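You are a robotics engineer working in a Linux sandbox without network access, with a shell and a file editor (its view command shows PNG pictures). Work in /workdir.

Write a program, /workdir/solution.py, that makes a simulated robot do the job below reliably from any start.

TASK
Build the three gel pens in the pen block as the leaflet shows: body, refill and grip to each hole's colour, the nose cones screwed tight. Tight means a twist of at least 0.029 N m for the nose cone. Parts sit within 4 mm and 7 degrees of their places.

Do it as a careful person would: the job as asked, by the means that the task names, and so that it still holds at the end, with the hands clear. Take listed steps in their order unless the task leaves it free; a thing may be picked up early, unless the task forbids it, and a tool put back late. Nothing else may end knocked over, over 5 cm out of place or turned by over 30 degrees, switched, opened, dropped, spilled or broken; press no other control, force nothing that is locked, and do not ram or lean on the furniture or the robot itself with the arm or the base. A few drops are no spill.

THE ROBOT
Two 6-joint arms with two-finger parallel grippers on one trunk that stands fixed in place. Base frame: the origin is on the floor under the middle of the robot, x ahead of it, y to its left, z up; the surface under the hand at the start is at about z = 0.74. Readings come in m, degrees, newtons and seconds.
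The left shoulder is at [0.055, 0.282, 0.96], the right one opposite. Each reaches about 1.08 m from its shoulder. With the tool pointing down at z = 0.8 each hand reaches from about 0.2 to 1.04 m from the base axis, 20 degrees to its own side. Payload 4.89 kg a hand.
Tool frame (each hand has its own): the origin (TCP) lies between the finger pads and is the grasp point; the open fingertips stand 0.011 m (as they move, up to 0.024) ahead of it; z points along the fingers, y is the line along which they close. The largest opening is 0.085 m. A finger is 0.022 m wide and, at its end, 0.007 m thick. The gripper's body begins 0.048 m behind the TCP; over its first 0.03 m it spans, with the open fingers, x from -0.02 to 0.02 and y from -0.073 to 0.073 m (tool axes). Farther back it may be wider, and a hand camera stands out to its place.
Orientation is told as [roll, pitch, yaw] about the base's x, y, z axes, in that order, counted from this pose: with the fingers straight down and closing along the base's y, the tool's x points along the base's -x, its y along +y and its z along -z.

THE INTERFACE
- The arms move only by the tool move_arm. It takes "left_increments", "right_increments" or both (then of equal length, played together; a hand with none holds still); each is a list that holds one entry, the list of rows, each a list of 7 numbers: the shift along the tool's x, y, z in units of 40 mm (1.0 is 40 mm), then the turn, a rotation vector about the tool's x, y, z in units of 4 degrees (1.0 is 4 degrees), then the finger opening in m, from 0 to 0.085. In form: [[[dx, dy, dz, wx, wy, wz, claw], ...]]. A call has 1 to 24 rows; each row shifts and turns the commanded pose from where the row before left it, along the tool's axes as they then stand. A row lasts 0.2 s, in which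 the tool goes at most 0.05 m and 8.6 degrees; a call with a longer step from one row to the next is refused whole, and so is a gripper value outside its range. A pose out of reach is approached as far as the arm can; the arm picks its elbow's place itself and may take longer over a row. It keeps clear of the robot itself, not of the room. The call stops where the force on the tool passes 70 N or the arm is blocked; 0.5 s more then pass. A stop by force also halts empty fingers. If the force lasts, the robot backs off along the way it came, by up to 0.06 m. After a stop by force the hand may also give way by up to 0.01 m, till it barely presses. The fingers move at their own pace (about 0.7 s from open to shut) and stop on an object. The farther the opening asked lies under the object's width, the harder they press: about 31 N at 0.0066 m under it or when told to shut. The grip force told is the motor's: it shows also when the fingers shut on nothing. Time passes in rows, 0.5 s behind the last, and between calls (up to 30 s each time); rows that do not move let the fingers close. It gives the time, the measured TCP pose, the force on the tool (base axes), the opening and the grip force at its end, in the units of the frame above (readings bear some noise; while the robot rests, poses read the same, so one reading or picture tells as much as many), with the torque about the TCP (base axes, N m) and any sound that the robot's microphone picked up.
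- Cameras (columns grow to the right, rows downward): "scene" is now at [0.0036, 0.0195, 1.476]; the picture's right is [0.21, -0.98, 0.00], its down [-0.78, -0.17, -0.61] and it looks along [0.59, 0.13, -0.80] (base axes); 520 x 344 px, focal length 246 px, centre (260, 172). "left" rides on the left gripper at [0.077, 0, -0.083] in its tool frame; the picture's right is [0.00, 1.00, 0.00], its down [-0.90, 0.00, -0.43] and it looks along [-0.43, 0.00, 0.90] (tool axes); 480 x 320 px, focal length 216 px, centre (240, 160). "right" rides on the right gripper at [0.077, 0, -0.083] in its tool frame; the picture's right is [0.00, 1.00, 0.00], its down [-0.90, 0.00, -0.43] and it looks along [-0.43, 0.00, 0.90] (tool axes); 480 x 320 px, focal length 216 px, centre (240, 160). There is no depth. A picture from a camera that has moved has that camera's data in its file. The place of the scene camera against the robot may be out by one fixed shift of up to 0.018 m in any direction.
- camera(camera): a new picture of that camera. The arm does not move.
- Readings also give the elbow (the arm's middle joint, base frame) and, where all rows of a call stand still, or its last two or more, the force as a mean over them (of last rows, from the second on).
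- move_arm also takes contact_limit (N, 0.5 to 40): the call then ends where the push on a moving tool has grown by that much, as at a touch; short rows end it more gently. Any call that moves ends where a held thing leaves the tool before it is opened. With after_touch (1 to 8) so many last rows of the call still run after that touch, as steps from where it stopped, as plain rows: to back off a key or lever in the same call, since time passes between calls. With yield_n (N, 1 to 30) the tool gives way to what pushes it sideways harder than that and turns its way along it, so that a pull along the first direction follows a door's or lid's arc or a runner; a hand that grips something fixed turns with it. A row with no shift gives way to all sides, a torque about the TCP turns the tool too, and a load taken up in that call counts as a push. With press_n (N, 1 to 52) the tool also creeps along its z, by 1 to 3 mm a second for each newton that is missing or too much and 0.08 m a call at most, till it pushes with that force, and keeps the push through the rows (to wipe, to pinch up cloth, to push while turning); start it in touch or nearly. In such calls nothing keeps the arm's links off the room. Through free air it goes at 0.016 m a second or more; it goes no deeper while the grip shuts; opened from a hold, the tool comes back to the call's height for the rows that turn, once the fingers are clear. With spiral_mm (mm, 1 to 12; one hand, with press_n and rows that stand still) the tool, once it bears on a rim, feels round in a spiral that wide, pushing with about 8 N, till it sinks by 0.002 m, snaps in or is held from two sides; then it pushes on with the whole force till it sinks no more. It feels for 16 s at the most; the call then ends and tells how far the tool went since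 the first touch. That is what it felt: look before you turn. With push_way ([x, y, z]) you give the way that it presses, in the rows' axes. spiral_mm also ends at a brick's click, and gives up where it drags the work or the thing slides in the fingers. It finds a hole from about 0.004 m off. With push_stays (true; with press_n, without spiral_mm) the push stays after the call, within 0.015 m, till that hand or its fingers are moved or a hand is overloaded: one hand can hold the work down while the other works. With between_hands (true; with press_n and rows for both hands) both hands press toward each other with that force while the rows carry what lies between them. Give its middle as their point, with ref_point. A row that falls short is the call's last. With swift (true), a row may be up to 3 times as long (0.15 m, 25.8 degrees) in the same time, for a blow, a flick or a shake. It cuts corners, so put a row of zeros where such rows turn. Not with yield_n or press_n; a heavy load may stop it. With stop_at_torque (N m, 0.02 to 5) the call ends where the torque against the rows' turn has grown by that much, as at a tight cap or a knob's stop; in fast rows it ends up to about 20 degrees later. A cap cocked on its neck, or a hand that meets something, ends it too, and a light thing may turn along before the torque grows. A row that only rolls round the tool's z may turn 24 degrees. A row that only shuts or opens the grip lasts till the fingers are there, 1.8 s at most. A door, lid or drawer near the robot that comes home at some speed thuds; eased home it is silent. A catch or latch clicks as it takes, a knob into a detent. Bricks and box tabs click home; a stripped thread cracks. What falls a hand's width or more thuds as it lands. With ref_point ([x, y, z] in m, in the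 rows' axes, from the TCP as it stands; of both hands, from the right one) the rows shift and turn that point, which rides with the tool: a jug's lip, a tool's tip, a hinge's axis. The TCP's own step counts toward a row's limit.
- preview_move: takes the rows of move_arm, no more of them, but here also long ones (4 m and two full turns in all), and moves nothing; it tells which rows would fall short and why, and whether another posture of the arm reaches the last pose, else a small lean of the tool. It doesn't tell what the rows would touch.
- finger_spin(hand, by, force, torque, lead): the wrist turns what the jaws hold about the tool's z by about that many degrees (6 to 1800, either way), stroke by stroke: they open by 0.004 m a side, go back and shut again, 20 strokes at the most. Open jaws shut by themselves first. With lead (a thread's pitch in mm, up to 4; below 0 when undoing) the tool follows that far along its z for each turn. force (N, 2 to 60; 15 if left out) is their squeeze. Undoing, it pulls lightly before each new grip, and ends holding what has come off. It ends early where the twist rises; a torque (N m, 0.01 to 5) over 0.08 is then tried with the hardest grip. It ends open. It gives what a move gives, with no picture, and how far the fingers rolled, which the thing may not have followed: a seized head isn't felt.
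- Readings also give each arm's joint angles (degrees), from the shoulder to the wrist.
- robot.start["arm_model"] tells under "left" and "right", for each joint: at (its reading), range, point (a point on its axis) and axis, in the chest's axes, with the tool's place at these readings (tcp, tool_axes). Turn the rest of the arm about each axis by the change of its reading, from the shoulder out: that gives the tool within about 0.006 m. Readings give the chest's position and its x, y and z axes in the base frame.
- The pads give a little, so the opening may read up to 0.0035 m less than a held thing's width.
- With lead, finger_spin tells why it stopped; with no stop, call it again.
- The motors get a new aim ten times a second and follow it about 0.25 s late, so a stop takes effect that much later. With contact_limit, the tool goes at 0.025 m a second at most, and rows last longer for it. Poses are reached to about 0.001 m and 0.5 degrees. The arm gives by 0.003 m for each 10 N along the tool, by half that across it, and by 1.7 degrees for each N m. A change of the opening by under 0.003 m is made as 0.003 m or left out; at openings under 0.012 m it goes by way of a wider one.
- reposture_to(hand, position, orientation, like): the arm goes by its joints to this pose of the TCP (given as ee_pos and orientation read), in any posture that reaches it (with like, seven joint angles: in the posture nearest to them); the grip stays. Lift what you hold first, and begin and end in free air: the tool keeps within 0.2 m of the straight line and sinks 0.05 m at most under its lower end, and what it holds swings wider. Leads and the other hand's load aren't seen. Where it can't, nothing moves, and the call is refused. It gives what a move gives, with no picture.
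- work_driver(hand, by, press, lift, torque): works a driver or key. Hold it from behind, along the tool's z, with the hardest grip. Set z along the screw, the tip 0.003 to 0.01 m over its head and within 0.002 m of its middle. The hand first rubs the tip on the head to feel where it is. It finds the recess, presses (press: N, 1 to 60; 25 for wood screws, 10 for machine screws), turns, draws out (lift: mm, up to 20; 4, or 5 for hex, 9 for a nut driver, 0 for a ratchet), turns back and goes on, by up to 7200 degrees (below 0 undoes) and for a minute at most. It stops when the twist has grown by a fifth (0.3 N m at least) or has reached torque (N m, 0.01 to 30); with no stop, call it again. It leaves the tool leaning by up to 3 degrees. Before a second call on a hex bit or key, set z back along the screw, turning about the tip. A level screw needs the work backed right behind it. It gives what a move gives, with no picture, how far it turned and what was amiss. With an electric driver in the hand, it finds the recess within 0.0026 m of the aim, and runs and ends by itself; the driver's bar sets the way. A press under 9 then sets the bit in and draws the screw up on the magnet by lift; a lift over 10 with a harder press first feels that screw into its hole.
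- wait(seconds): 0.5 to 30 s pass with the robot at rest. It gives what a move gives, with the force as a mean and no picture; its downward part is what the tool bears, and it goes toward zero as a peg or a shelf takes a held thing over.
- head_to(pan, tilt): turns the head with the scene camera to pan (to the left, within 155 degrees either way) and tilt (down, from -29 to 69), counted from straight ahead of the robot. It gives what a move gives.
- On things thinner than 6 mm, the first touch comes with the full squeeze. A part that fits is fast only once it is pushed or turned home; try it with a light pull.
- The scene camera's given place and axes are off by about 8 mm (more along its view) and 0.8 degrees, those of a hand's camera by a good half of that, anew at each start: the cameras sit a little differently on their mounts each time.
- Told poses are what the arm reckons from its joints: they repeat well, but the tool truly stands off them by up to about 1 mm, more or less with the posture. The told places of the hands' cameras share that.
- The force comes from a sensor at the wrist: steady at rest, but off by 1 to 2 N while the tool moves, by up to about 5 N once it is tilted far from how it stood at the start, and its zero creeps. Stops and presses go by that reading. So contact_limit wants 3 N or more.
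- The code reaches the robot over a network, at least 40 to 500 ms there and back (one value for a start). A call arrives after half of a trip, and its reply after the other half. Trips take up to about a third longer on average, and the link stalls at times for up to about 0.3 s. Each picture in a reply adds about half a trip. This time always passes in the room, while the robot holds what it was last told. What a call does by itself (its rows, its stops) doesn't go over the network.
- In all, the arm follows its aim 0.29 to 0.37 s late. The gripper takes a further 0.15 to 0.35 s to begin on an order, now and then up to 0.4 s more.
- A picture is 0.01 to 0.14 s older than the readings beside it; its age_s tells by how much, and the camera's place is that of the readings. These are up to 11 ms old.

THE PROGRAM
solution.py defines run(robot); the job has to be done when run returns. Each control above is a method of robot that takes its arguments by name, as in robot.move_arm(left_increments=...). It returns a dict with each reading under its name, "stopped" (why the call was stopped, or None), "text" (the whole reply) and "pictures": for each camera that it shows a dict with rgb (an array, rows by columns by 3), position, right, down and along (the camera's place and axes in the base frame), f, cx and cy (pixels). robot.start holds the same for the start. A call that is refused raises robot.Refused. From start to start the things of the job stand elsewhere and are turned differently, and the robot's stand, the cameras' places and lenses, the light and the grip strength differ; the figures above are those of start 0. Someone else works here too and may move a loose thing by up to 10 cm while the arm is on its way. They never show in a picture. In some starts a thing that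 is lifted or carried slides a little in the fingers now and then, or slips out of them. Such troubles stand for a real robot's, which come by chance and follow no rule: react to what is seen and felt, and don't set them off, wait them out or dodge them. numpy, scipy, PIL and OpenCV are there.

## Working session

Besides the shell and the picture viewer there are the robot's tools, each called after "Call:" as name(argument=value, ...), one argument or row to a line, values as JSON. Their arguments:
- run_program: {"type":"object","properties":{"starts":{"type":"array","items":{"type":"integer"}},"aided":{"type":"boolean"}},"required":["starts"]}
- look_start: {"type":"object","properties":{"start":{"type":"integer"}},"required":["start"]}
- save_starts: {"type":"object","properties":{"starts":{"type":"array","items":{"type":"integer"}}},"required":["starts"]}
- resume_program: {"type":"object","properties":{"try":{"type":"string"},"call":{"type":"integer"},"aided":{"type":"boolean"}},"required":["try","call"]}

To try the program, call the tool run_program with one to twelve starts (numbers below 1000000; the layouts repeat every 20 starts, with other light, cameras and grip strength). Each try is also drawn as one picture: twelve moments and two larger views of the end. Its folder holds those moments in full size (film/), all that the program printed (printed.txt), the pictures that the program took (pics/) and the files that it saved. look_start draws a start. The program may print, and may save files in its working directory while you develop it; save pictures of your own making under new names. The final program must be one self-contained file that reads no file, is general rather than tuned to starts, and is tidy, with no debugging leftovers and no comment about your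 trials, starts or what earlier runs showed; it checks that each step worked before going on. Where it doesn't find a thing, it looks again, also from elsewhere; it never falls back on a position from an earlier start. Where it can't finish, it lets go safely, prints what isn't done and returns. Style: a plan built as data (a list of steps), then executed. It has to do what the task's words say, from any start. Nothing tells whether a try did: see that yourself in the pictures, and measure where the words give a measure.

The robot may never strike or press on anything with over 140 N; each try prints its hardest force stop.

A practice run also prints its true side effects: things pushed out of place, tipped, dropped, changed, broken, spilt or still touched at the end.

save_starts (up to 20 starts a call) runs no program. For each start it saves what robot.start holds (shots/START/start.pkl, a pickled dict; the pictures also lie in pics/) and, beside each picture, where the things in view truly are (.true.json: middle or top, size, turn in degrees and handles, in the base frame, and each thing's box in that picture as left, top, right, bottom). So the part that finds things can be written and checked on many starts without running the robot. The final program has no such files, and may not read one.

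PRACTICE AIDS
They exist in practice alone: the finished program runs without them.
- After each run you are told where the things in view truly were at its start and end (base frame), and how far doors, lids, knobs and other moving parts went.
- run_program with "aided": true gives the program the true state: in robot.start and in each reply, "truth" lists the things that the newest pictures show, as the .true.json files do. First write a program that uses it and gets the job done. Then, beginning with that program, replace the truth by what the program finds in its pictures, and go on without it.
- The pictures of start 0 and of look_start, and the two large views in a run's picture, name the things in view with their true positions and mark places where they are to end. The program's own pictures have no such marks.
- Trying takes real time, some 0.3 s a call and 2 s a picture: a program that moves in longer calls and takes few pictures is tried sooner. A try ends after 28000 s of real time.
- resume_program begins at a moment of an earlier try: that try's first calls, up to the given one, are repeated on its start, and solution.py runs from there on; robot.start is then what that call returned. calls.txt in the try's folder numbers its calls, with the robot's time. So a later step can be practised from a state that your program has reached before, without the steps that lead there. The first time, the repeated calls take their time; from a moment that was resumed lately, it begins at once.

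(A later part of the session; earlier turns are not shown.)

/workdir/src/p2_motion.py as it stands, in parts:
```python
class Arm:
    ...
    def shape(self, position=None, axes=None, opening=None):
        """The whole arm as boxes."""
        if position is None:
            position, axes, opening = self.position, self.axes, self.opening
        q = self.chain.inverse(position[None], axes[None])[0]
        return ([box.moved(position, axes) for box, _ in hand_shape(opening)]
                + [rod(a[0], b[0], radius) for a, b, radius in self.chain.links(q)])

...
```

Call:
run_program(
  starts=[21,22,23,24,25,26,28,29,30],
  aided=true,
)

```text
start 21: the program ran to its end; ended at 288 s after 119 calls; force stops 0; side effects: none; picture: runs/018_start21/film.png
truly, at the start (base frame, m): pen block middle [0.545, 0.144, 0.761], turned -125.0 degrees; gel pen body middle [0.541, 0.402, 0.766], turned -153.0 degrees; gel refill middle [0.596, -0.126, 0.808], turned 94.0 degrees; pen grip middle [0.629, -0.085, 0.754], turned 114.0 degrees; gel pen body middle [0.582, 0.422, 0.766], turned -153.0 degrees; gel refill middle [0.591, -0.036, 0.808], turned 94.0 degrees; pen grip middle [0.529, -0.138, 0.764], turned 141.0 degrees; gel pen body middle [0.501, 0.382, 0.766], turned -153.0 degrees; gel refill middle [0.593, -0.081, 0.808], turned 94.0 degrees; pen grip middle [0.564, -0.089, 0.764], turned 124.0 degrees; nose cone middle [0.562, -0.132, 0.755], turned -15.0 degrees; nose cone middle [0.537, -0.024, 0.755], turned -25.0 degrees; nose cone middle [0.497, -0.017, 0.755], turned -105.0 degrees; folded purple t-shirt middle [0.73, -0.33, 0.771], turned -89.0 degrees; folded purple t-shirt middle [0.74, -0.326, 0.75], turned -91.0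 degrees; gel pen leaflet middle [0.771, 0.131, 0.873], turned -93.0 degrees
truly, at the end (base frame, m): pen block middle [0.545, 0.144, 0.761], turned -125.0 degrees; gel pen body middle [0.541, 0.402, 0.766], turned -153.0 degrees; gel pen body middle [0.582, 0.422, 0.766], turned -153.0 degrees; gel refill middle [0.591, -0.036, 0.808], turned 94.0 degrees; pen grip middle [0.529, -0.138, 0.764], turned 141.0 degrees; gel pen body middle [0.501, 0.382, 0.766], turned -153.0 degrees; gel refill middle [0.593, -0.081, 0.808], turned 94.0 degrees; pen grip middle [0.564, -0.089, 0.764], turned 124.0 degrees; nose cone middle [0.562, -0.132, 0.755], turned -15.0 degrees; nose cone middle [0.537, -0.024, 0.755], turned -25.0 degrees; nose cone middle [0.497, -0.017, 0.755], turned -105.0 degrees; pen rest middle [0.541, 0.402, 0.752], turned -63.0 degrees
no view nose cone[0.562, -0.132, 0.755] 0 20
no view pen grip[0.629, -0.085, 0.754] 0 20
no view pen grip[0.629, -0.085, 0.754] 70 -10
no view pen grip[0.629, -0.085, 0.754] -70 -10
no view pen grip[0.564, -0.089, 0.764] 0 20
43 views

start 22: the program ran to its end; ended at 301 s after 117 calls; force stops 0; side effects: none; picture: runs/018_start22/film.png
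truly, at the start (base frame, m): pen block middle [0.529, 0.193, 0.761], turned 117.0 degrees; gel pen body middle [0.534, 0.408, 0.766], turned -176.0 degrees; gel refill middle [0.599, -0.074, 0.808], turned 92.0 degrees; pen grip middle [0.629, -0.095, 0.754], turned 164.0 degrees; gel pen body middle [0.579, 0.411, 0.766], turned -176.0 degrees; gel refill middle [0.596, 0.015, 0.808], turned 92.0 degrees; pen grip middle [0.573, 0.03, 0.764], turned -97.0 degrees; gel pen body middle [0.489, 0.406, 0.766], turned -176.0 degrees; gel refill middle [0.597, -0.03, 0.808], turned 92.0 degrees; pen grip middle [0.564, -0.001, 0.764], turned -78.0 degrees; nose cone middle [0.524, -0.119, 0.745], turned -29.0 degrees; nose cone middle [0.513, -0.008, 0.755], turned 31.0 degrees; nose cone middle [0.465, -0.023, 0.745], turned 97.0 degrees; pen rest middle [0.534, 0.409, 0.752], turned -86.0 degrees; folded purple t-shirt middle [0.73, -0.28, 0.771], turned -89.0 degrees; folded purple t-shirt middle [0.74, -0.276, 0.75], turned -91.0 degrees
truly, at the end (base frame, m): pen block middle [0.529, 0.193, 0.761], turned 117.0 degrees; gel pen body middle [0.534, 0.408, 0.766], turned -176.0 degrees; gel pen body middle [0.579, 0.411, 0.766], turned -176.0 degrees; gel refill middle [0.596, 0.015, 0.808], turned 92.0 degrees; pen grip middle [0.573, 0.03, 0.764], turned -97.0 degrees; gel pen body middle [0.489, 0.406, 0.766], turned -176.0 degrees; gel refill middle [0.597, -0.03, 0.808], turned 92.0 degrees; pen grip middle [0.564, -0.001, 0.764], turned -78.0 degrees; nose cone middle [0.524, -0.119, 0.745], turned -29.0 degrees; nose cone middle [0.513, -0.008, 0.755], turned 31.0 degrees; nose cone middle [0.465, -0.023, 0.745], turned 97.0 degrees; pen rest middle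 [0.534, 0.409, 0.752], turned -86.0 degrees
no leaflet
no view pen grip[0.629, -0.095, 0.754] 0 20
no view pen grip[0.629, -0.095, 0.754] 70 -10
no view pen grip[0.629, -0.095, 0.754] -70 -10
45 views

start 23: the program ran to its end; ended at 272 s after 110 calls; force stops 0; side effects: none; picture: runs/018_start23/film.png
truly, at the start (base frame, m): pen block middle [0.587, 0.152, 0.761], turned -175.0 degrees; gel pen body middle [0.564, 0.37, 0.766], turned -167.0 degrees; gel refill middle [0.662, -0.09, 0.808], turned 101.0 degrees; pen grip middle [0.554, -0.1, 0.762], turned 71.0 degrees; gel pen body middle [0.608, 0.381, 0.766], turned -167.0 degrees; gel refill middle [0.644, -0.002, 0.808], turned 101.0 degrees; pen grip middle [0.537, -0.043, 0.764], turned -67.0 degrees; gel pen body middle [0.52, 0.36, 0.766], turned -167.0 degrees; gel refill middle [0.653, -0.046, 0.808], turned 101.0 degrees; pen grip middle [0.682, -0.041, 0.754], turned 129.0 degrees; nose cone middle [0.587, 0.068, 0.745], turned -155.0 degrees; nose cone middle [0.609, -0.071, 0.755], turned -38.0 degrees; nose cone middle [0.514, -0.016, 0.745], turned 101.0 degrees; folded purple t-shirt middle [0.78, -0.33, 0.771], turned -89.0 degrees; folded purple t-shirt middle [0.79, -0.326, 0.75], turned -91.0 degrees; pen rest middle [0.564, 0.37, 0.752], turned -77.0 degrees
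truly, at the end (base frame, m): pen block middle [0.587, 0.152, 0.761], turned -175.0 degrees; gel pen body middle [0.564, 0.37, 0.766], turned -167.0 degrees; pen grip middle [0.554, -0.1, 0.762], turned 71.0 degrees; gel pen body middle [0.608, 0.381, 0.766], turned -167.0 degrees; pen grip middle [0.537, -0.043, 0.764], turned -67.0 degrees; gel pen body middle [0.52, 0.36, 0.766], turned -167.0 degrees; nose cone middle [0.587, 0.068, 0.745], turned -155.0 degrees; nose cone middle [0.514, -0.016, 0.745], turned 101.0 degrees; pen rest middle [0.564, 0.37, 0.752], turned -77.0 degrees
no leaflet
no view pen grip[0.682, -0.041, 0.754] 0 20
no view pen grip[0.682, -0.041, 0.754] 70 -10
no view pen grip[0.682, -0.041, 0.754] -70 -10
45 views

start 24: the program ran to its end; ended at 280 s after 105 calls; force stops 0; side effects: none; picture: runs/018_start24/film.png
truly, at the start (base frame, m): pen block middle [0.584, 0.187, 0.761], turned -178.0 degrees; gel pen body middle [0.535, 0.378, 0.766], turned -160.0 degrees; gel refill middle [0.671, -0.125, 0.808], turned 97.0 degrees; pen grip middle [0.625, -0.054, 0.764], turned -155.0 degrees; gel pen body middle [0.577, 0.393, 0.766], turned -160.0 degrees; gel refill middle [0.659, -0.036, 0.808], turned 97.0 degrees; pen grip middle [0.613, -0.002, 0.754], turned -140.0 degrees; gel pen body middle [0.492, 0.362, 0.766], turned -160.0 degrees; gel refill middle [0.665, -0.08, 0.808], turned 97.0 degrees; pen grip middle [0.521, -0.056, 0.754], turned 69.0 degrees; nose cone middle [0.582, -0.085, 0.755], turned -7.0 degrees; nose cone middle [0.718, -0.164, 0.745], turned -11.0 degrees; nose cone middle [0.562, 0.007, 0.745], turned -100.0 degrees; folded purple t-shirt middle [0.78, -0.33,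 0.771], turned -89.0 degrees; folded purple t-shirt middle [0.79, -0.326, 0.75], turned -91.0 degrees; pen parts board middle [0.615, -0.087, 0.76], turned -83.0 degrees
truly, at the end (base frame, m): pen block middle [0.584, 0.187, 0.761], turned -178.0 degrees; gel pen body middle [0.535, 0.378, 0.766], turned -160.0 degrees; pen grip middle [0.625, -0.054, 0.764], turned -155.0 degrees; gel pen body middle [0.577, 0.393, 0.766], turned -160.0 degrees; pen grip middle [0.613, -0.002, 0.754], turned -140.0 degrees; gel pen body middle [0.492, 0.362, 0.766], turned -160.0 degrees; pen grip middle [0.521, -0.056, 0.754], turned 69.0 degrees; nose cone middle [0.582, -0.085, 0.755], turned -7.0 degrees; nose cone middle [0.718, -0.164, 0.745], turned -11.0 degrees; nose cone middle [0.562, 0.007, 0.745], turned -100.0 degrees; pen rest middle [0.534, 0.378, 0.752], turned -70.0 degrees
no leaflet
no view nose cone[0.718, -0.164, 0.745] 0 20
no view nose cone[0.718, -0.164, 0.745] 70 -10
no view nose cone[0.718, -0.164, 0.745] -70 -10
45 views

start 25: the program ran to its end; ended at 299 s after 125 calls; force stops 0; side effects: none; picture: runs/018_start25/film.png
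truly, at the start (base frame, m): pen block middle [0.535, 0.168, 0.761], turned 132.0 degrees; gel pen body middle [0.603, 0.4, 0.766], turned 162.0 degrees; gel refill middle [0.646, -0.142, 0.808], turned 84.0 degrees; pen grip middle [0.621, -0.11, 0.764], turned -129.0 degrees; gel pen body middle [0.646, 0.386, 0.766], turned 162.0 degrees; gel refill middle [0.656, -0.052, 0.808], turned 84.0 degrees; pen grip middle [0.532, -0.03, 0.754], turned -59.0 degrees; gel pen body middle [0.56, 0.414, 0.766], turned 162.0 degrees; gel refill middle [0.651, -0.097, 0.808], turned 84.0 degrees; pen grip middle [0.601, -0.018, 0.764], turned -51.0 degrees; nose cone middle [0.599, -0.077, 0.755], turned -33.0 degrees; nose cone middle [0.639, -0.208, 0.745], turned -130.0 degrees; nose cone middle [0.598, -0.177, 0.749], turned 165.0 degrees; gel pen leaflet middle [0.865, 0.162, 0.873], turned -100.0 degrees; folded purple t-shirt middle [0.78, -0.33, 0.771], turned -89.0 degrees; pen rest middle [0.603, 0.4, 0.752], turned -108.0 degrees
truly, at the end (base frame, m): pen block middle [0.535, 0.168, 0.761], turned 132.0 degrees; gel pen body middle [0.603, 0.4, 0.766], turned 162.0 degrees; gel pen body middle [0.646, 0.386, 0.766], turned 162.0 degrees; pen grip middle [0.532, -0.03, 0.754], turned -59.0 degrees; gel pen body middle [0.56, 0.414, 0.766], turned 162.0 degrees; pen grip middle [0.601, -0.018, 0.764], turned -51.0 degrees; nose cone middle [0.599, -0.077, 0.755], turned -33.0 degrees; nose cone middle [0.639, -0.208, 0.745], turned -130.0 degrees; pen rest middle [0.603, 0.4, 0.752], turned -108.0 degrees
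no view pen grip[0.621, -0.11, 0.764] 0 20
47 views

start 26: the program ran to its end; ended at 261 s after 108 calls; force stops 0; side effects: none; picture: runs/018_start26/film.png
truly, at the start (base frame, m): pen block middle [0.59, 0.144, 0.761], turned 76.0 degrees; gel pen body middle [0.54, 0.358, 0.766], turned 156.0 degrees; gel refill middle [0.602, -0.104, 0.808], turned 93.0 degrees; pen grip middle [0.517, 0.009, 0.764], turned -122.0 degrees; gel pen body middle [0.581, 0.34, 0.766], turned 156.0 degrees; gel refill middle [0.598, -0.014, 0.808], turned 93.0 degrees; pen grip middle [0.626, -0.069, 0.754], turned -35.0 degrees; gel pen body middle [0.499, 0.377, 0.766], turned 156.0 degrees; gel refill middle [0.6, -0.059, 0.808], turned 93.0 degrees; pen grip middle [0.498, -0.166, 0.746], turned -174.0 degrees; nose cone middle [0.624, -0.03, 0.75], turned 93.0 degrees; nose cone middle [0.561, -0.144, 0.75], turned 155.0 degrees; folded purple t-shirt middle [0.73, -0.329, 0.771], turned -89.0 degrees; pen rest middle [0.54, 0.359, 0.752], turned -114.0 degrees; folded purple t-shirt middle [0.74, -0.325, 0.75], turned -91.0 degrees; gel pen leaflet middle [0.785, 0.059, 0.873], turned -96.0 degrees
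truly, at the end (base frame, m): pen block middle [0.59, 0.144, 0.761], turned 76.0 degrees; gel pen body middle [0.54, 0.358, 0.766], turned 156.0 degrees; pen grip middle [0.517, 0.009, 0.764], turned -122.0 degrees; gel pen body middle [0.581, 0.34, 0.766], turned 156.0 degrees; gel refill middle [0.598, -0.014, 0.808], turned 93.0 degrees; gel pen body middle [0.499, 0.377, 0.766], turned 156.0 degrees; gel refill middle [0.6, -0.059, 0.808], turned 93.0 degrees; pen grip middle [0.498, -0.166, 0.746], turned -174.0 degrees; nose cone middle [0.457, -0.056, 0.745], turned -20.0 degrees; nose cone middle [0.561, -0.144, 0.75], turned 155.0 degrees; pen rest middle [0.54, 0.359, 0.752], turned -114.0 degrees
no view nose cone[0.624, -0.03, 0.75] 0 20
no view nose cone[0.624, -0.03, 0.75] 70 -10
no view nose cone[0.624, -0.03, 0.75] -70 -10
no view pen grip[0.626, -0.069, 0.754] 0 20
no view pen grip[0.626, -0.069, 0.754] 70 -10
no view pen grip[0.626, -0.069, 0.754] -70 -10
42 views

start 28: the program ran to its end; ended at 301 s after 121 calls; force stops 0; side effects: none; picture: runs/018_start28/film.png
truly, at the start (base frame, m): pen block middle [0.61, 0.132, 0.761], turned -131.0 degrees; gel pen body middle [0.602, 0.4, 0.766], turned -178.0 degrees; gel refill middle [0.648, -0.113, 0.808], turned 91.0 degrees; pen grip middle [0.68, -0.093, 0.754], turned -124.0 degrees; gel pen body middle [0.647, 0.402, 0.766], turned -178.0 degrees; gel refill middle [0.646, -0.023, 0.808], turned 91.0 degrees; pen grip middle [0.592, -0.141, 0.764], turned 158.0 degrees; gel pen body middle [0.557, 0.398, 0.766], turned -178.0 degrees; gel refill middle [0.647, -0.068, 0.808], turned 91.0 degrees; pen grip middle [0.672, 0.008, 0.754], turned -160.0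 degrees; nose cone middle [0.628, 0.015, 0.745], turned -100.0 degrees; nose cone middle [0.508, -0.044, 0.745], turned 3.0 degrees; nose cone middle [0.524, 0.017, 0.745], turned -100.0 degrees; pen rest middle [0.601, 0.4, 0.752], turned -88.0 degrees; gel pen leaflet middle [0.845, 0.227, 0.873], turned -98.0 degrees; pen parts board middle [0.597, -0.069, 0.76], turned -89.0 degrees
truly, at the end (base frame, m): pen block middle [0.61, 0.132, 0.761], turned -131.0 degrees; gel pen body middle [0.602, 0.4, 0.766], turned -178.0 degrees; gel pen body middle [0.647, 0.402, 0.766], turned -178.0 degrees; gel refill middle [0.646, -0.023, 0.808], turned 91.0 degrees; pen grip middle [0.592, -0.141, 0.764], turned 158.0 degrees; gel pen body middle [0.557, 0.398, 0.766], turned -178.0 degrees; nose cone middle [0.628, 0.015, 0.745], turned -100.0 degrees; nose cone middle [0.508, -0.044, 0.745], turned 3.0 degrees; nose cone middle [0.524, 0.017, 0.745], turned -100.0 degrees; pen rest middle [0.601, 0.4, 0.752], turned -88.0 degrees
no view pen grip[0.672, 0.008, 0.754] 0 20
no view pen grip[0.672, 0.008, 0.754] 70 -10
46 views

start 29: the program ran to its end; ended at 302 s after 132 calls; force stops 0; side effects: none; picture: runs/018_start29/film.png
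truly, at the start (base frame, m): pen block middle [0.607, 0.14, 0.761], turned -168.0 degrees; gel pen body middle [0.625, 0.372, 0.766], turned -170.0 degrees; gel refill middle [0.716, -0.131, 0.808], turned 91.0 degrees; pen grip middle [0.576, -0.073, 0.746], turned -83.0 degrees; gel pen body middle [0.669, 0.379, 0.766], turned -170.0 degrees; gel refill middle [0.714, -0.041, 0.808], turned 91.0 degrees; pen grip middle [0.678, -0.119, 0.764], turned -102.0 degrees; gel pen body middle [0.581, 0.364, 0.766], turned -170.0 degrees; gel refill middle [0.715, -0.086, 0.808], turned 91.0 degrees; pen grip middle [0.742, -0.092, 0.754], turned -10.0 degrees; nose cone middle [0.659, -0.012, 0.755], turned 117.0 degrees; nose cone middle [0.733, -0.003, 0.745], turned 41.0 degrees; nose cone middle [0.631, -0.179, 0.745], turned 45.0 degrees; pen rest middle [0.625, 0.372, 0.752], turned -80.0 degrees; gel pen leaflet middle [0.919, 0.175, 0.873], turned -73.0 degrees; pen parts board middle [0.665, -0.086, 0.76], turned -89.0 degrees
truly, at the end (base frame, m): pen block middle [0.607, 0.14, 0.761], turned -168.0 degrees; gel pen body middle [0.625, 0.372, 0.766], turned -170.0 degrees; gel refill middle [0.716, -0.131, 0.808], turned 91.0 degrees; pen grip middle [0.576, -0.073, 0.746], turned -83.0 degrees; gel pen body middle [0.669, 0.379, 0.766], turned -170.0 degrees; gel pen body middle [0.581, 0.364, 0.766], turned -170.0 degrees; nose cone middle [0.631, -0.179, 0.745], turned 45.0 degrees; pen rest middle [0.625, 0.372, 0.752], turned -80.0 degrees
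48 views

start 30: the program ran to its end; ended at 308 s after 126 calls; force stops 0; side effects: none; picture: runs/018_start30/film.png
truly, at the start (base frame, m): pen block middle [0.511, 0.121, 0.761], turned -52.0 degrees; gel pen body middle [0.486, 0.376, 0.766], turned -147.0 degrees; gel refill middle [0.6, -0.125, 0.808], turned 90.0 degrees; pen grip middle [0.563, -0.104, 0.764], turned 34.0 degrees; gel pen body middle [0.524, 0.4, 0.766], turned -147.0 degrees; gel refill middle [0.6, -0.035, 0.808], turned 90.0 degrees; pen grip middle [0.56, -0.017, 0.764], turned -21.0 degrees; gel pen body middle [0.448, 0.351, 0.766], turned -147.0 degrees; gel refill middle [0.6, -0.08, 0.808], turned 90.0 degrees; pen grip middle [0.63, -0.118, 0.754], turned -52.0 degrees; nose cone middle [0.531, -0.053, 0.755], turned -79.0 degrees; nose cone middle [0.584, -0.195, 0.745], turned -147.0 degrees; nose cone middle [0.51, -0.057, 0.756], turned 73.0 degrees; folded purple t-shirt middle [0.73, -0.329, 0.771], turned -89.0 degrees; folded purple t-shirt middle [0.74, -0.325, 0.75], turned -91.0 degrees; gel pen leaflet middle [0.782, 0.228, 0.873], turned -98.0 degrees
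truly, at the end (base frame, m): pen block middle [0.511, 0.121, 0.761], turned -52.0 degrees; gel pen body middle [0.486, 0.376, 0.766], turned -147.0 degrees; pen grip middle [0.563, -0.104, 0.764], turned 34.0 degrees; gel pen body middle [0.524, 0.4, 0.766], turned -147.0 degrees; gel refill middle [0.6, -0.035, 0.808], turned 90.0 degrees; pen grip middle [0.56, -0.017, 0.764], turned -21.0 degrees; gel pen body middle [0.448, 0.351, 0.766], turned -147.0 degrees; gel refill middle [0.6, -0.08, 0.808], turned 90.0 degrees; nose cone middle [0.531, -0.053, 0.755], turned -79.0 degrees; nose cone middle [0.51, -0.057, 0.756], turned 73.0 degrees; pen rest middle [0.486, 0.376, 0.752], turned -57.0 degrees
48 views
```

Call:
run_program(
  starts=[31,32,33,34,35,36,37,38,39],
  aided=true,
)

```text
start 31: the program ran to its end; ended at 308 s after 125 calls; force stops 0; side effects: none; picture: runs/019_start31/film.png
truly, at the start (base frame, m): pen block middle [0.589, 0.068, 0.761], turned -170.0 degrees; gel pen body middle [0.567, 0.295, 0.766], turned 141.0 degrees; gel refill middle [0.64, -0.26, 0.808], turned 82.0 degrees; pen grip middle [0.613, -0.305, 0.746], turned 173.0 degrees; gel pen body middle [0.602, 0.267, 0.766], turned 141.0 degrees; gel refill middle [0.653, -0.171, 0.808], turned 82.0 degrees; pen grip middle [0.572, -0.275, 0.764], turned 178.0 degrees; gel pen body middle [0.532, 0.323, 0.766], turned 141.0 degrees; gel refill middle [0.647, -0.216, 0.808], turned 82.0 degrees; pen grip middle [0.576, -0.188, 0.756], turned 117.0 degrees; nose cone middle [0.58, -0.232, 0.755], turned 148.0 degrees; nose cone middle [0.537, -0.113, 0.745], turned -54.0 degrees; nose cone middle [0.613, -0.157, 0.755], turned -146.0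 degrees; pen rest middle [0.567, 0.296, 0.752], turned -129.0 degrees; folded purple t-shirt middle [0.78, -0.429, 0.771], turned -89.0 degrees; gel pen leaflet middle [0.851, -0.065, 0.873], turned -94.0 degrees
truly, at the end (base frame, m): pen block middle [0.589, 0.068, 0.761], turned -170.0 degrees; gel pen body middle [0.567, 0.295, 0.766], turned 141.0 degrees; gel refill middle [0.64, -0.26, 0.808], turned 82.0 degrees; pen grip middle [0.613, -0.305, 0.746], turned 173.0 degrees; gel pen body middle [0.602, 0.267, 0.766], turned 141.0 degrees; pen grip middle [0.572, -0.275, 0.764], turned 178.0 degrees; gel pen body middle [0.532, 0.323, 0.766], turned 141.0 degrees; gel refill middle [0.647, -0.216, 0.808], turned 82.0 degrees; nose cone middle [0.58, -0.232, 0.755], turned 148.0 degrees; nose cone middle [0.537, -0.113, 0.745], turned -54.0 degrees; pen rest middle [0.567, 0.296, 0.752], turned -129.0 degrees; pen parts board middle [0.597, -0.208, 0.76], turned -98.0 degrees
48 views

start 32: the program ran to its end; ended at 254 s after 107 calls; force stops 0; side effects: none; picture: runs/019_start32/film.png
truly, at the start (base frame, m): pen block middle [0.535, 0.13, 0.761], turned -178.0 degrees; gel pen body middle [0.543, 0.353, 0.766], turned -153.0 degrees; gel refill middle [0.608, -0.163, 0.808], turned 90.0 degrees; pen grip middle [0.525, -0.089, 0.764], turned -138.0 degrees; gel pen body middle [0.583, 0.374, 0.766], turned -153.0 degrees; gel refill middle [0.608, -0.073, 0.808], turned 90.0 degrees; pen grip middle [0.518, -0.142, 0.764], turned -65.0 degrees; gel pen body middle [0.503, 0.333, 0.766], turned -153.0 degrees; gel refill middle [0.608, -0.118, 0.808], turned 90.0 degrees; pen grip middle [0.643, -0.042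, 0.746], turned -86.0 degrees; nose cone middle [0.516, -0.036, 0.751], turned -7.0 degrees; nose cone middle [0.589, 0.0, 0.745], turned 66.0 degrees; nose cone middle [0.476, -0.122, 0.745], turned -47.0 degrees; folded purple t-shirt middle [0.73, -0.33, 0.771], turned -89.0 degrees; folded purple t-shirt middle [0.74, -0.326, 0.75], turned -91.0 degrees; pen parts board middle [0.558, -0.118, 0.76], turned -90.0 degrees
truly, at the end (base frame, m): pen block middle [0.535, 0.13, 0.761], turned -178.0 degrees; gel pen body middle [0.543, 0.353, 0.766], turned -153.0 degrees; gel refill middle [0.608, -0.163, 0.808], turned 90.0 degrees; pen grip middle [0.525, -0.089, 0.764], turned -138.0 degrees; gel pen body middle [0.583, 0.374, 0.766], turned -153.0 degrees; pen grip middle [0.518, -0.142, 0.764], turned -65.0 degrees; gel pen body middle [0.503, 0.333, 0.766], turned -153.0 degrees; nose cone middle [0.516, -0.036, 0.751], turned -7.0 degrees; nose cone middle [0.589, 0.0, 0.745], turned 66.0 degrees; nose cone middle [0.476, -0.122, 0.745], turned -47.0 degrees; pen rest middle [0.543, 0.353, 0.752], turned -63.0 degrees
no leaflet
no view pen grip[0.643, -0.042, 0.746] 0 20
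no view pen grip[0.643, -0.042, 0.746] 70 -10
no view pen grip[0.643, -0.042, 0.746] -70 -10
45 views

start 33: the program ran to its end; ended at 257 s after 114 calls; force stops 0; side effects: none; picture: runs/019_start33/film.png
truly, at the start (base frame, m): pen block middle [0.616, 0.128, 0.761], turned 4.0 degrees; gel pen body middle [0.573, 0.3, 0.766], turned 150.0 degrees; gel refill middle [0.65, -0.14, 0.808], turned 96.0 degrees; pen grip middle [0.563, -0.037, 0.756], turned -40.0 degrees; gel pen body middle [0.612, 0.277, 0.766], turned 150.0 degrees; gel refill middle [0.641, -0.05, 0.808], turned 96.0 degrees; pen grip middle [0.611, -0.055, 0.764], turned 20.0 degrees; gel pen body middle [0.534, 0.323, 0.766], turned 150.0 degrees; gel refill middle [0.645, -0.095, 0.808], turned 96.0 degrees; pen grip middle [0.567, -0.106, 0.764], turned -132.0 degrees; nose cone middle [0.506, -0.076, 0.745], turned -12.0 degrees; nose cone middle [0.551, -0.176, 0.755], turned -82.0 degrees; folded purple t-shirt middle [0.78, -0.38, 0.771], turned -89.0 degrees; pen rest middle [0.573, 0.3, 0.752], turned -120.0 degrees; folded purple t-shirt middle [0.79, -0.376, 0.75], turned -91.0 degrees; gel pen leaflet middle [0.866, 0.111, 0.873], turned -78.0 degrees
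truly, at the end (base frame, m): pen block middle [0.616, 0.128, 0.761], turned 4.0 degrees; gel pen body middle [0.573, 0.3, 0.766], turned 150.0 degrees; pen grip middle [0.563, -0.037, 0.756], turned -40.0 degrees; gel pen body middle [0.612, 0.277, 0.766], turned 150.0 degrees; gel refill middle [0.641, -0.05, 0.808], turned 96.0 degrees; pen grip middle [0.611, -0.055, 0.764], turned 20.0 degrees; gel pen body middle [0.534, 0.323, 0.766], turned 150.0 degrees; pen grip middle [0.567, -0.106, 0.764], turned -132.0 degrees; nose cone middle [0.506, -0.076, 0.745], turned -12.0 degrees; nose cone middle [0.507, -0.101, 0.745], turned -169.0 degrees; pen rest middle [0.573, 0.3, 0.752], turned -120.0 degrees
48 views

start 34: the program ran to its end; ended at 274 s after 120 calls; force stops 0; side effects: none; picture: runs/019_start34/film.png
truly, at the start (base frame, m): pen block middle [0.622, 0.259, 0.761], turned -42.0 degrees; gel pen body middle [0.586, 0.446, 0.766], turned 179.0 degrees; gel refill middle [0.65, -0.025, 0.808], turned 90.0 degrees; pen grip middle [0.679, 0.053, 0.754], turned -83.0 degrees; gel pen body middle [0.631, 0.445, 0.766], turned 179.0 degrees; gel refill middle [0.65, 0.065, 0.808], turned 90.0 degrees; pen grip middle [0.673, 0.111, 0.746], turned 163.0 degrees; gel pen body middle [0.541, 0.447, 0.766], turned 179.0 degrees; gel refill middle [0.65, 0.02, 0.808], turned 90.0 degrees; pen grip middle [0.538, 0.104, 0.754], turned 23.0 degrees; nose cone middle [0.588, -0.054, 0.755], turned -72.0 degrees; nose cone middle [0.569, 0.086, 0.755], turned 124.0 degrees; nose cone middle [0.698, -0.004, 0.745], turned 0.0 degrees; pen rest middle [0.586, 0.446, 0.752], turned -91.0 degrees; gel pen leaflet middle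 [0.861, 0.332, 0.873], turned -93.0 degrees; pen parts board middle [0.6, 0.02, 0.76], turned -90.0 degrees
truly, at the end (base frame, m): pen block middle [0.622, 0.259, 0.761], turned -42.0 degrees; gel pen body middle [0.586, 0.446, 0.766], turned 179.0 degrees; gel pen body middle [0.631, 0.445, 0.766], turned 179.0 degrees; gel pen body middle [0.541, 0.447, 0.766], turned 179.0 degrees; pen grip middle [0.538, 0.104, 0.754], turned 23.0 degrees; nose cone middle [0.588, -0.054, 0.755], turned -72.0 degrees; nose cone middle [0.569, 0.086, 0.755], turned 124.0 degrees; pen rest middle [0.586, 0.446, 0.752], turned -91.0 degrees
no view block 95 30
no view pen grip[0.679, 0.053, 0.754] -70 -10
no view pen grip[0.673, 0.111, 0.746] 0 20
45 views

start 35: the program ran to its end; ended at 336 s after 123 calls; force stops 0; side effects: none; picture: runs/019_start35/film.png
truly, at the start (base frame, m): pen block middle [0.515, 0.142, 0.761], turned -84.0 degrees; gel pen body middle [0.539, 0.363, 0.766], turned -172.0 degrees; gel refill middle [0.616, -0.126, 0.808], turned 91.0 degrees; pen grip middle [0.658, -0.146, 0.746], turned -92.0 degrees; gel pen body middle [0.584, 0.369, 0.766], turned -172.0 degrees; gel refill middle [0.615, -0.036, 0.808], turned 91.0 degrees; pen grip middle [0.587, -0.043, 0.761], turned 91.0 degrees; gel pen body middle [0.495, 0.357, 0.766], turned -172.0 degrees; gel refill middle [0.615, -0.081, 0.808], turned 91.0 degrees; pen grip middle [0.59, -0.076, 0.764], turned 172.0 degrees; nose cone middle [0.553, 0.015, 0.745], turned 8.0 degrees; nose cone middle [0.504, -0.097, 0.755], turned -10.0 degrees; nose cone middle [0.523, -0.156, 0.755], turned -43.0 degrees; gel pen leaflet middle [0.792, 0.174, 0.873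], turned -95.0 degrees; folded purple t-shirt middle [0.73, -0.33, 0.771], turned -89.0 degrees; folded purple t-shirt middle [0.74, -0.326, 0.75], turned -91.0 degrees
truly, at the end (base frame, m): pen block middle [0.515, 0.142, 0.761], turned -84.0 degrees; gel pen body middle [0.539, 0.363, 0.766], turned -172.0 degrees; gel pen body middle [0.584, 0.369, 0.766], turned -172.0 degrees; gel refill middle [0.615, -0.036, 0.808], turned 91.0 degrees; pen grip middle [0.587, -0.043, 0.761], turned 91.0 degrees; gel pen body middle [0.495, 0.357, 0.766], turned -172.0 degrees; pen grip middle [0.59, -0.076, 0.764], turned 172.0 degrees; nose cone middle [0.553, 0.015, 0.745], turned 8.0 degrees; nose cone middle [0.504, -0.097, 0.755], turned -10.0 degrees; nose cone middle [0.523, -0.156, 0.755], turned -43.0 degrees; pen rest middle [0.539, 0.363, 0.752], turned -82.0 degrees
no view pen grip[0.587, -0.043, 0.761] 0 20
no view pen grip[0.59, -0.076, 0.764] 0 20
46 views

start 36: the program ran to its end; ended at 277 s after 112 calls; force stops 0; side effects: none; picture: runs/019_start36/film.png
truly, at the start (base frame, m): pen block middle [0.516, 0.165, 0.761], turned -2.0 degrees; gel pen body middle [0.543, 0.364, 0.766], turned -169.0 degrees; gel refill middle [0.617, -0.143, 0.808], turned 99.0 degrees; pen grip middle [0.585, -0.195, 0.746], turned 10.0 degrees; gel pen body middle [0.587, 0.373, 0.766], turned -169.0 degrees; gel refill middle [0.602, -0.054, 0.808], turned 99.0 degrees; pen grip middle [0.57, -0.021, 0.754], turned 82.0 degrees; gel pen body middle [0.499, 0.356, 0.766], turned -169.0 degrees; gel refill middle [0.609, -0.099, 0.808], turned 99.0 degrees; pen grip middle [0.528, -0.039, 0.764], turned 174.0 degrees;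 nose cone middle [0.522, -0.177, 0.755], turned 174.0 degrees; nose cone middle [0.526, -0.097, 0.755], turned -98.0 degrees; nose cone middle [0.639, -0.195, 0.745], turned -56.0 degrees; pen parts board middle [0.56, -0.107, 0.76], turned -81.0 degrees; pen rest middle [0.543, 0.365, 0.752], turned -79.0 degrees; folded purple t-shirt middle [0.73, -0.33, 0.771], turned -89.0 degrees
truly, at the end (base frame, m): pen block middle [0.516, 0.165, 0.761], turned -2.0 degrees; gel pen body middle [0.543, 0.364, 0.766], turned -169.0 degrees; gel pen body middle [0.587, 0.373, 0.766], turned -169.0 degrees; gel refill middle [0.602, -0.054, 0.808], turned 99.0 degrees; pen grip middle [0.57, -0.021, 0.754], turned 82.0 degrees; gel pen body middle [0.499, 0.356, 0.766], turned -169.0 degrees; gel refill middle [0.609, -0.099, 0.808], turned 99.0 degrees; pen grip middle [0.528, -0.039, 0.764], turned 174.0 degrees; nose cone middle [0.522, -0.177, 0.755], turned 174.0 degrees; nose cone middle [0.526, -0.097, 0.755], turned -98.0 degrees; nose cone middle [0.639, -0.195, 0.745], turned -56.0 degrees; pen rest middle [0.543, 0.365, 0.752], turned -79.0 degrees
no leaflet
no view board 0 50
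no view nose cone[0.639, -0.195, 0.745] 0 20
no view nose cone[0.639, -0.195, 0.745] 70 -10
no view nose cone[0.639, -0.195, 0.745] -70 -10
44 views

start 37: the program ran to its end; ended at 334 s after 125 calls; force stops 0; side effects: none; picture: runs/019_start37/film.png
truly, at the start (base frame, m): pen block middle [0.515, 0.295, 0.761], turned 11.0 degrees; gel pen body middle [0.536, 0.475, 0.766], turned 177.0 degrees; gel refill middle [0.599, -0.045, 0.808], turned 90.0 degrees; pen grip middle [0.507, 0.064, 0.764], turned 115.0 degrees; gel pen body middle [0.581, 0.473, 0.766], turned 177.0 degrees; gel refill middle [0.598, 0.045, 0.808], turned 90.0 degrees; pen grip middle [0.629, 0.035, 0.754], turned -100.0 degrees; gel pen body middle [0.491, 0.477, 0.766], turned 177.0 degrees; gel refill middle [0.599, 0.0, 0.808], turned 90.0 degrees; pen grip middle [0.537, -0.093, 0.746], turned 0.0 degrees; nose cone middle [0.467, 0.008, 0.745], turned 171.0 degrees; nose cone middle [0.559, 0.097, 0.745], turned -158.0 degrees; nose cone middle [0.61, 0.085, 0.745], turned -81.0 degrees; folded purple t-shirt middle [0.73, -0.229, 0.771], turned -89.0 degrees; pen rest middle [0.536, 0.476, 0.752], turned -93.0 degrees; gel pen leaflet middle [0.815, 0.343, 0.873], turned -75.0 degrees
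truly, at the end (base frame, m): pen block middle [0.515, 0.295, 0.761], turned 11.0 degrees; gel pen body middle [0.536, 0.475, 0.766], turned 177.0 degrees; gel refill middle [0.599, -0.045, 0.808], turned 90.0 degrees; pen grip middle [0.507, 0.064, 0.764], turned 115.0 degrees; gel pen body middle [0.581, 0.473, 0.766], turned 177.0 degrees; gel refill middle [0.598, 0.045, 0.808], turned 90.0 degrees; gel pen body middle [0.491, 0.477, 0.766], turned 177.0 degrees; gel refill middle [0.599, 0.0, 0.808], turned 90.0 degrees; pen grip middle [0.537, -0.093, 0.746], turned 0.0 degrees; nose cone middle [0.467, 0.008, 0.745], turned 171.0 degrees; nose cone middle [0.559, 0.097, 0.745], turned -158.0 degrees; pen rest middle [0.536, 0.476, 0.752], turned -93.0 degrees
48 views

start 38: the program ran to its end; ended at 265 s after 115 calls; force stops 0; side effects: none; picture: runs/019_start38/film.png
truly, at the start (base frame, m): pen block middle [0.561, 0.223, 0.761], turned 140.0 degrees; gel pen body middle [0.529, 0.458, 0.766], turned 147.0 degrees; gel refill middle [0.65, -0.025, 0.808], turned 90.0 degrees; pen grip middle [0.587, -0.01, 0.764], turned 156.0 degrees; gel pen body middle [0.566, 0.434, 0.766], turned 147.0 degrees; gel refill middle [0.65, 0.065, 0.808], turned 90.0 degrees; pen grip middle [0.613, 0.055, 0.764], turned 171.0 degrees; gel pen body middle [0.491, 0.483, 0.766], turned 147.0 degrees; gel refill middle [0.65, 0.02, 0.808], turned 90.0 degrees; pen grip middle [0.588, -0.064, 0.754], turned -13.0 degrees; nose cone middle [0.521, 0.042, 0.745], turned 175.0 degrees; nose cone middle [0.678, 0.008, 0.745], turned -177.0 degrees; nose cone middle [0.624, 0.108, 0.745], turned 167.0 degrees; gel pen leaflet middle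 [0.848, 0.148, 0.873], turned -91.0 degrees; pen rest middle [0.529, 0.459, 0.752], turned -123.0 degrees; pen parts board middle [0.6, 0.02, 0.76], turned -90.0 degrees
truly, at the end (base frame, m): pen block middle [0.561, 0.223, 0.761], turned 140.0 degrees; gel pen body middle [0.529, 0.458, 0.766], turned 147.0 degrees; pen grip middle [0.587, -0.01, 0.764], turned 156.0 degrees; gel pen body middle [0.566, 0.434, 0.766], turned 147.0 degrees; pen grip middle [0.613, 0.055, 0.764], turned 171.0 degrees; gel pen body middle [0.491, 0.483, 0.766], turned 147.0 degrees; pen grip middle [0.588, -0.064, 0.754], turned -13.0 degrees; nose cone middle [0.521, 0.042, 0.745], turned 175.0 degrees; nose cone middle [0.624, 0.108, 0.745], turned 167.0 degrees; pen rest middle [0.529, 0.459, 0.752], turned -123.0 degrees
no view nose cone[0.678, 0.008, 0.745] 0 20
no view nose cone[0.678, 0.008, 0.745] 70 -10
no view nose cone[0.678, 0.008, 0.745] -70 -10
45 views

start 39: the program ran to its end; ended at 319 s after 130 calls; force stops 0; side effects: none; picture: runs/019_start39/film.png
truly, at the start (base frame, m): pen block middle [0.529, 0.139, 0.761], turned -83.0 degrees; gel pen body middle [0.507, 0.347, 0.766], turned -170.0 degrees; gel refill middle [0.593, -0.108, 0.808], turned 91.0 degrees; pen grip middle [0.465, 0.016, 0.754], turned 111.0 degrees; gel pen body middle [0.552, 0.354, 0.766], turned -170.0 degrees; gel refill middle [0.592, -0.018, 0.808], turned 91.0 degrees; pen grip middle [0.531, -0.16, 0.746], turned 0.0 degrees; gel pen body middle [0.463, 0.339, 0.766], turned -170.0 degrees; gel refill middle [0.592, -0.063, 0.808], turned 91.0 degrees; pen grip middle [0.565, 0.02, 0.754], turned 104.0 degrees; nose cone middle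 [0.58, 0.038, 0.745], turned 61.0 degrees; nose cone middle [0.509, -0.077, 0.755], turned 46.0 degrees; nose cone middle [0.575, -0.146, 0.751], turned -168.0 degrees; gel pen leaflet middle [0.817, 0.132, 0.873], turned -85.0 degrees; pen rest middle [0.507, 0.347, 0.752], turned -80.0 degrees; pen parts board middle [0.542, -0.064, 0.76], turned -89.0 degrees
truly, at the end (base frame, m): pen block middle [0.529, 0.139, 0.761], turned -83.0 degrees; gel pen body middle [0.507, 0.347, 0.766], turned -170.0 degrees; pen grip middle [0.465, 0.016, 0.754], turned 111.0 degrees; gel pen body middle [0.552, 0.354, 0.766], turned -170.0 degrees; gel refill middle [0.592, -0.018, 0.808], turned 91.0 degrees; pen grip middle [0.531, -0.16, 0.746], turned 0.0 degrees; gel pen body middle [0.463, 0.339, 0.766], turned -170.0 degrees; gel refill middle [0.592, -0.063, 0.808], turned 91.0 degrees; pen grip middle [0.565, 0.02, 0.754], turned 104.0 degrees; nose cone middle [0.509, -0.077, 0.755], turned 46.0 degrees; pen rest middle [0.507, 0.347, 0.752], turned -80.0 degrees
48 views
```

```bash
cd /workdir; mkdir -p data; for d in runs/01[789]_start*; do s=${d##*start}; cp $d/data.pkl data/$s.pkl; done; ls data | wc -l; cat > dev/lib.py <<'EOF'
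import pickle,glob,sys,time
import numpy as np, cv2
def load(s):
    d=pickle.load(open(f'/workdir/data/{s}.pkl','rb'))
    T={}
    for v in d['views']:
        for t in v['truth']:
            if not any(k[0]==t['name'] and np.linalg.norm(np.subtract(k[1],t['centre']))<.004 for k in T): T[(t['name'],tuple(t['centre']))]=t
    d['get']=lambda n:[t for k,t in T.items() if k[0]==n]
    return d
def sheet(ims,cols,out,rgb=True):
    h=max(i.shape[0] for i in ims);w=max(i.shape[1] for i in ims)
    W=np.zeros((h*((len(ims)+cols-1)//cols),w*cols,3),np.uint8)
    for k,i in enumerate(ims):
        if i.ndim==2: i=np.dstack([i]*3)
        W[h*(k//cols):h*(k//cols)+i.shape[0],w*(k%cols):w*(k%cols)+i.shape[1]]=i
    cv2.imwrite(out,W[...,::-1] if rgb else W)
def label(im,t):
    im=np.ascontiguousarray(im); cv2.putText(im,str(t),(2,12),0,.45,(255,255,0),1); return im
EOF
python3 - <<'EOF'
import sys; sys.path.insert(0,'dev')
from lib import *
ims=[]
for s in range(20,40):
    d=load(s); v=[v for v in d['views'] if v['tag']=='board'][0]
    im=np.array(v['pic']['rgb'])[30:220,125:355]
    ims.append(label(cv2.resize(im,None,fx=1.65,fy=1.65,interpolation=cv2.INTER_CUBIC),s))
sheet(ims,5,'view/a.png')
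EOF
```

```text
20
```

View /workdir/view/a.png

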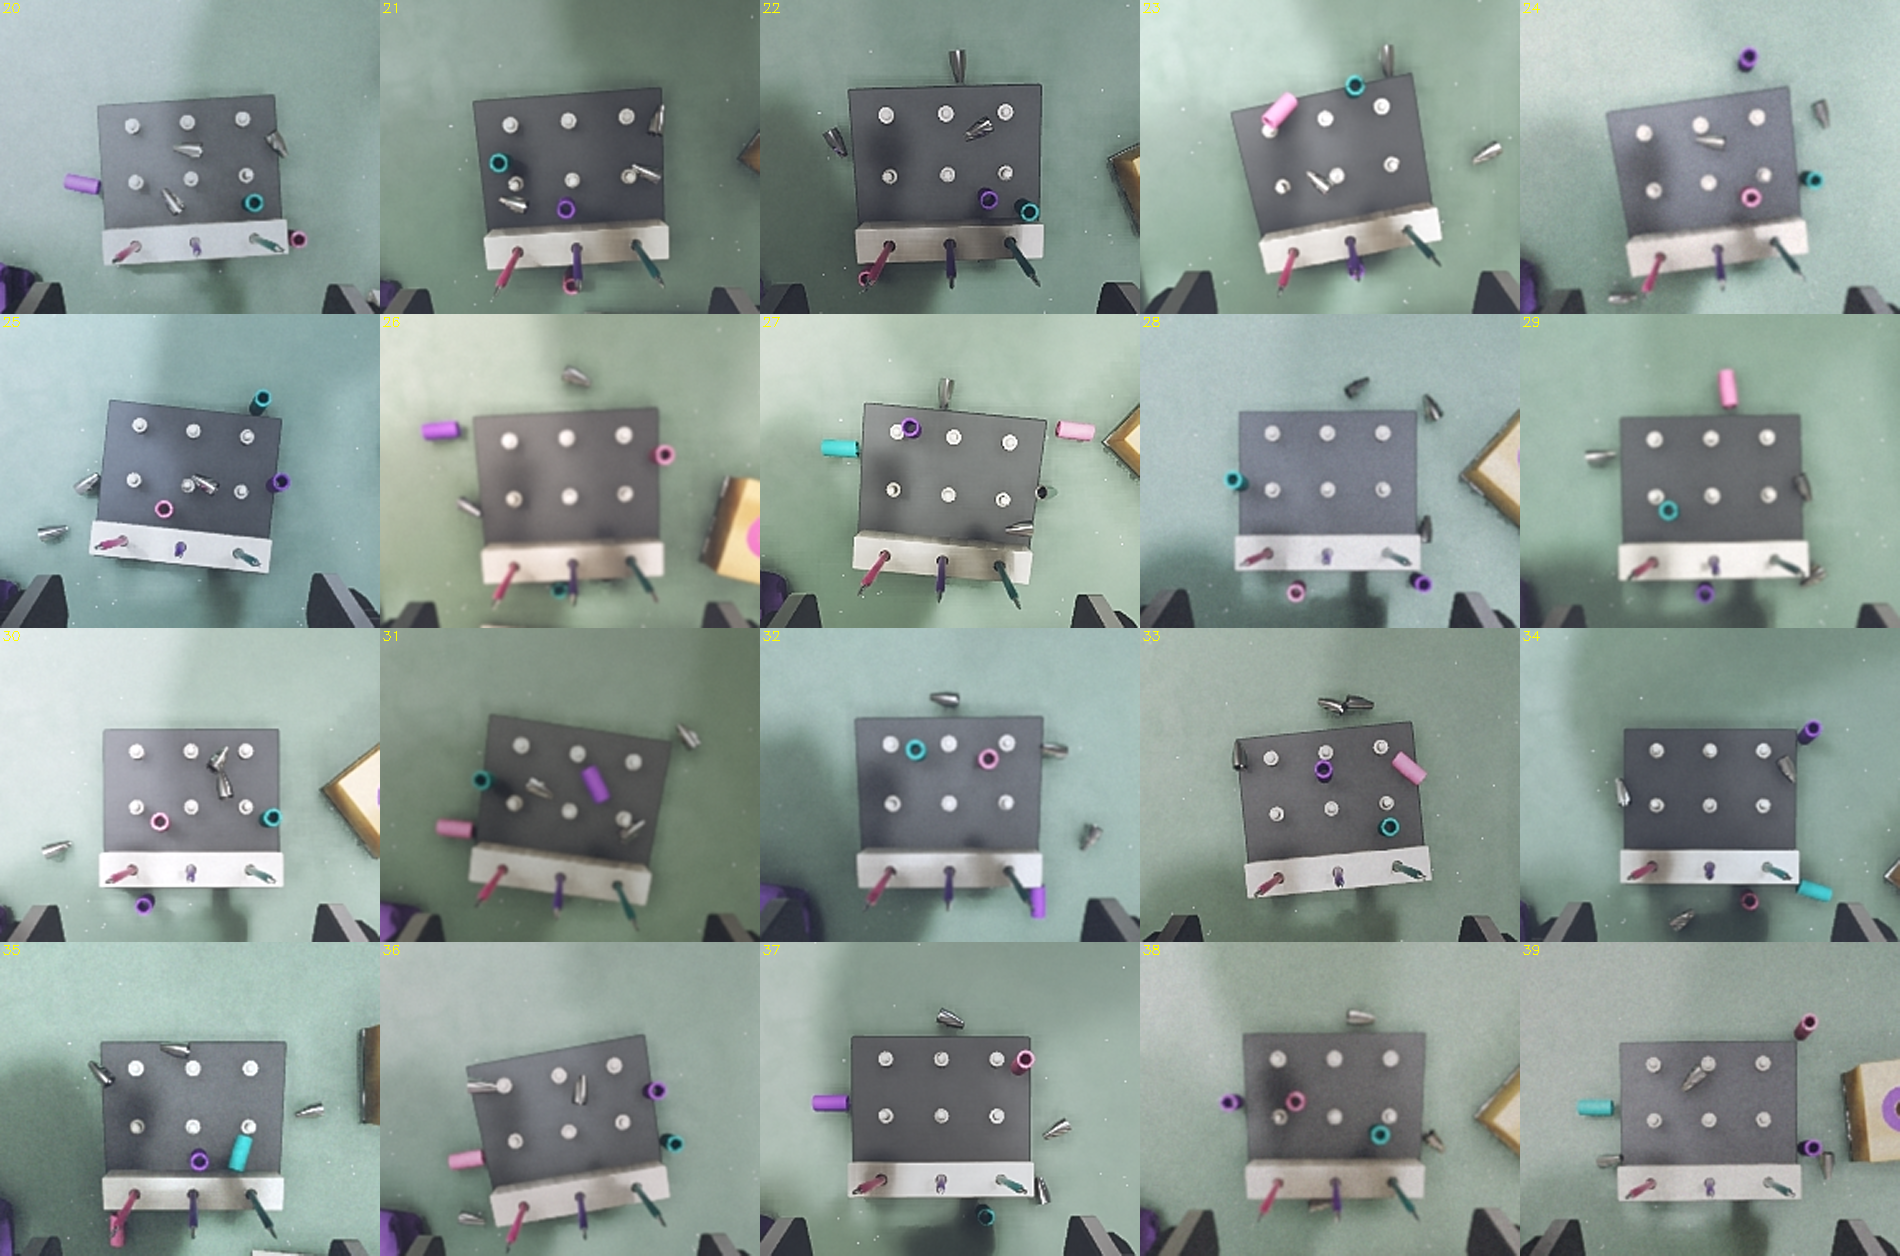

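```bash
cd /workdir; python3 - <<'EOF'
import sys; sys.path.insert(0,'dev')
from lib import *
ims=[]
for s in (20,23,25,26,27,31):
    d=load(s); vs=[v for v in d['views'] if v['tag']=='block']+[v for v in d['views'] if v['tag']=='rest']
    for k in (0,3,5,10,16):
        ims.append(label(cv2.resize(np.array(vs[k]['pic']['rgb']),None,fx=.8,fy=.8,interpolation=cv2.INTER_AREA),f'{s} {k}'))
sheet(ims,5,'view/a.png')
EOF
```

```text
(no output)
```

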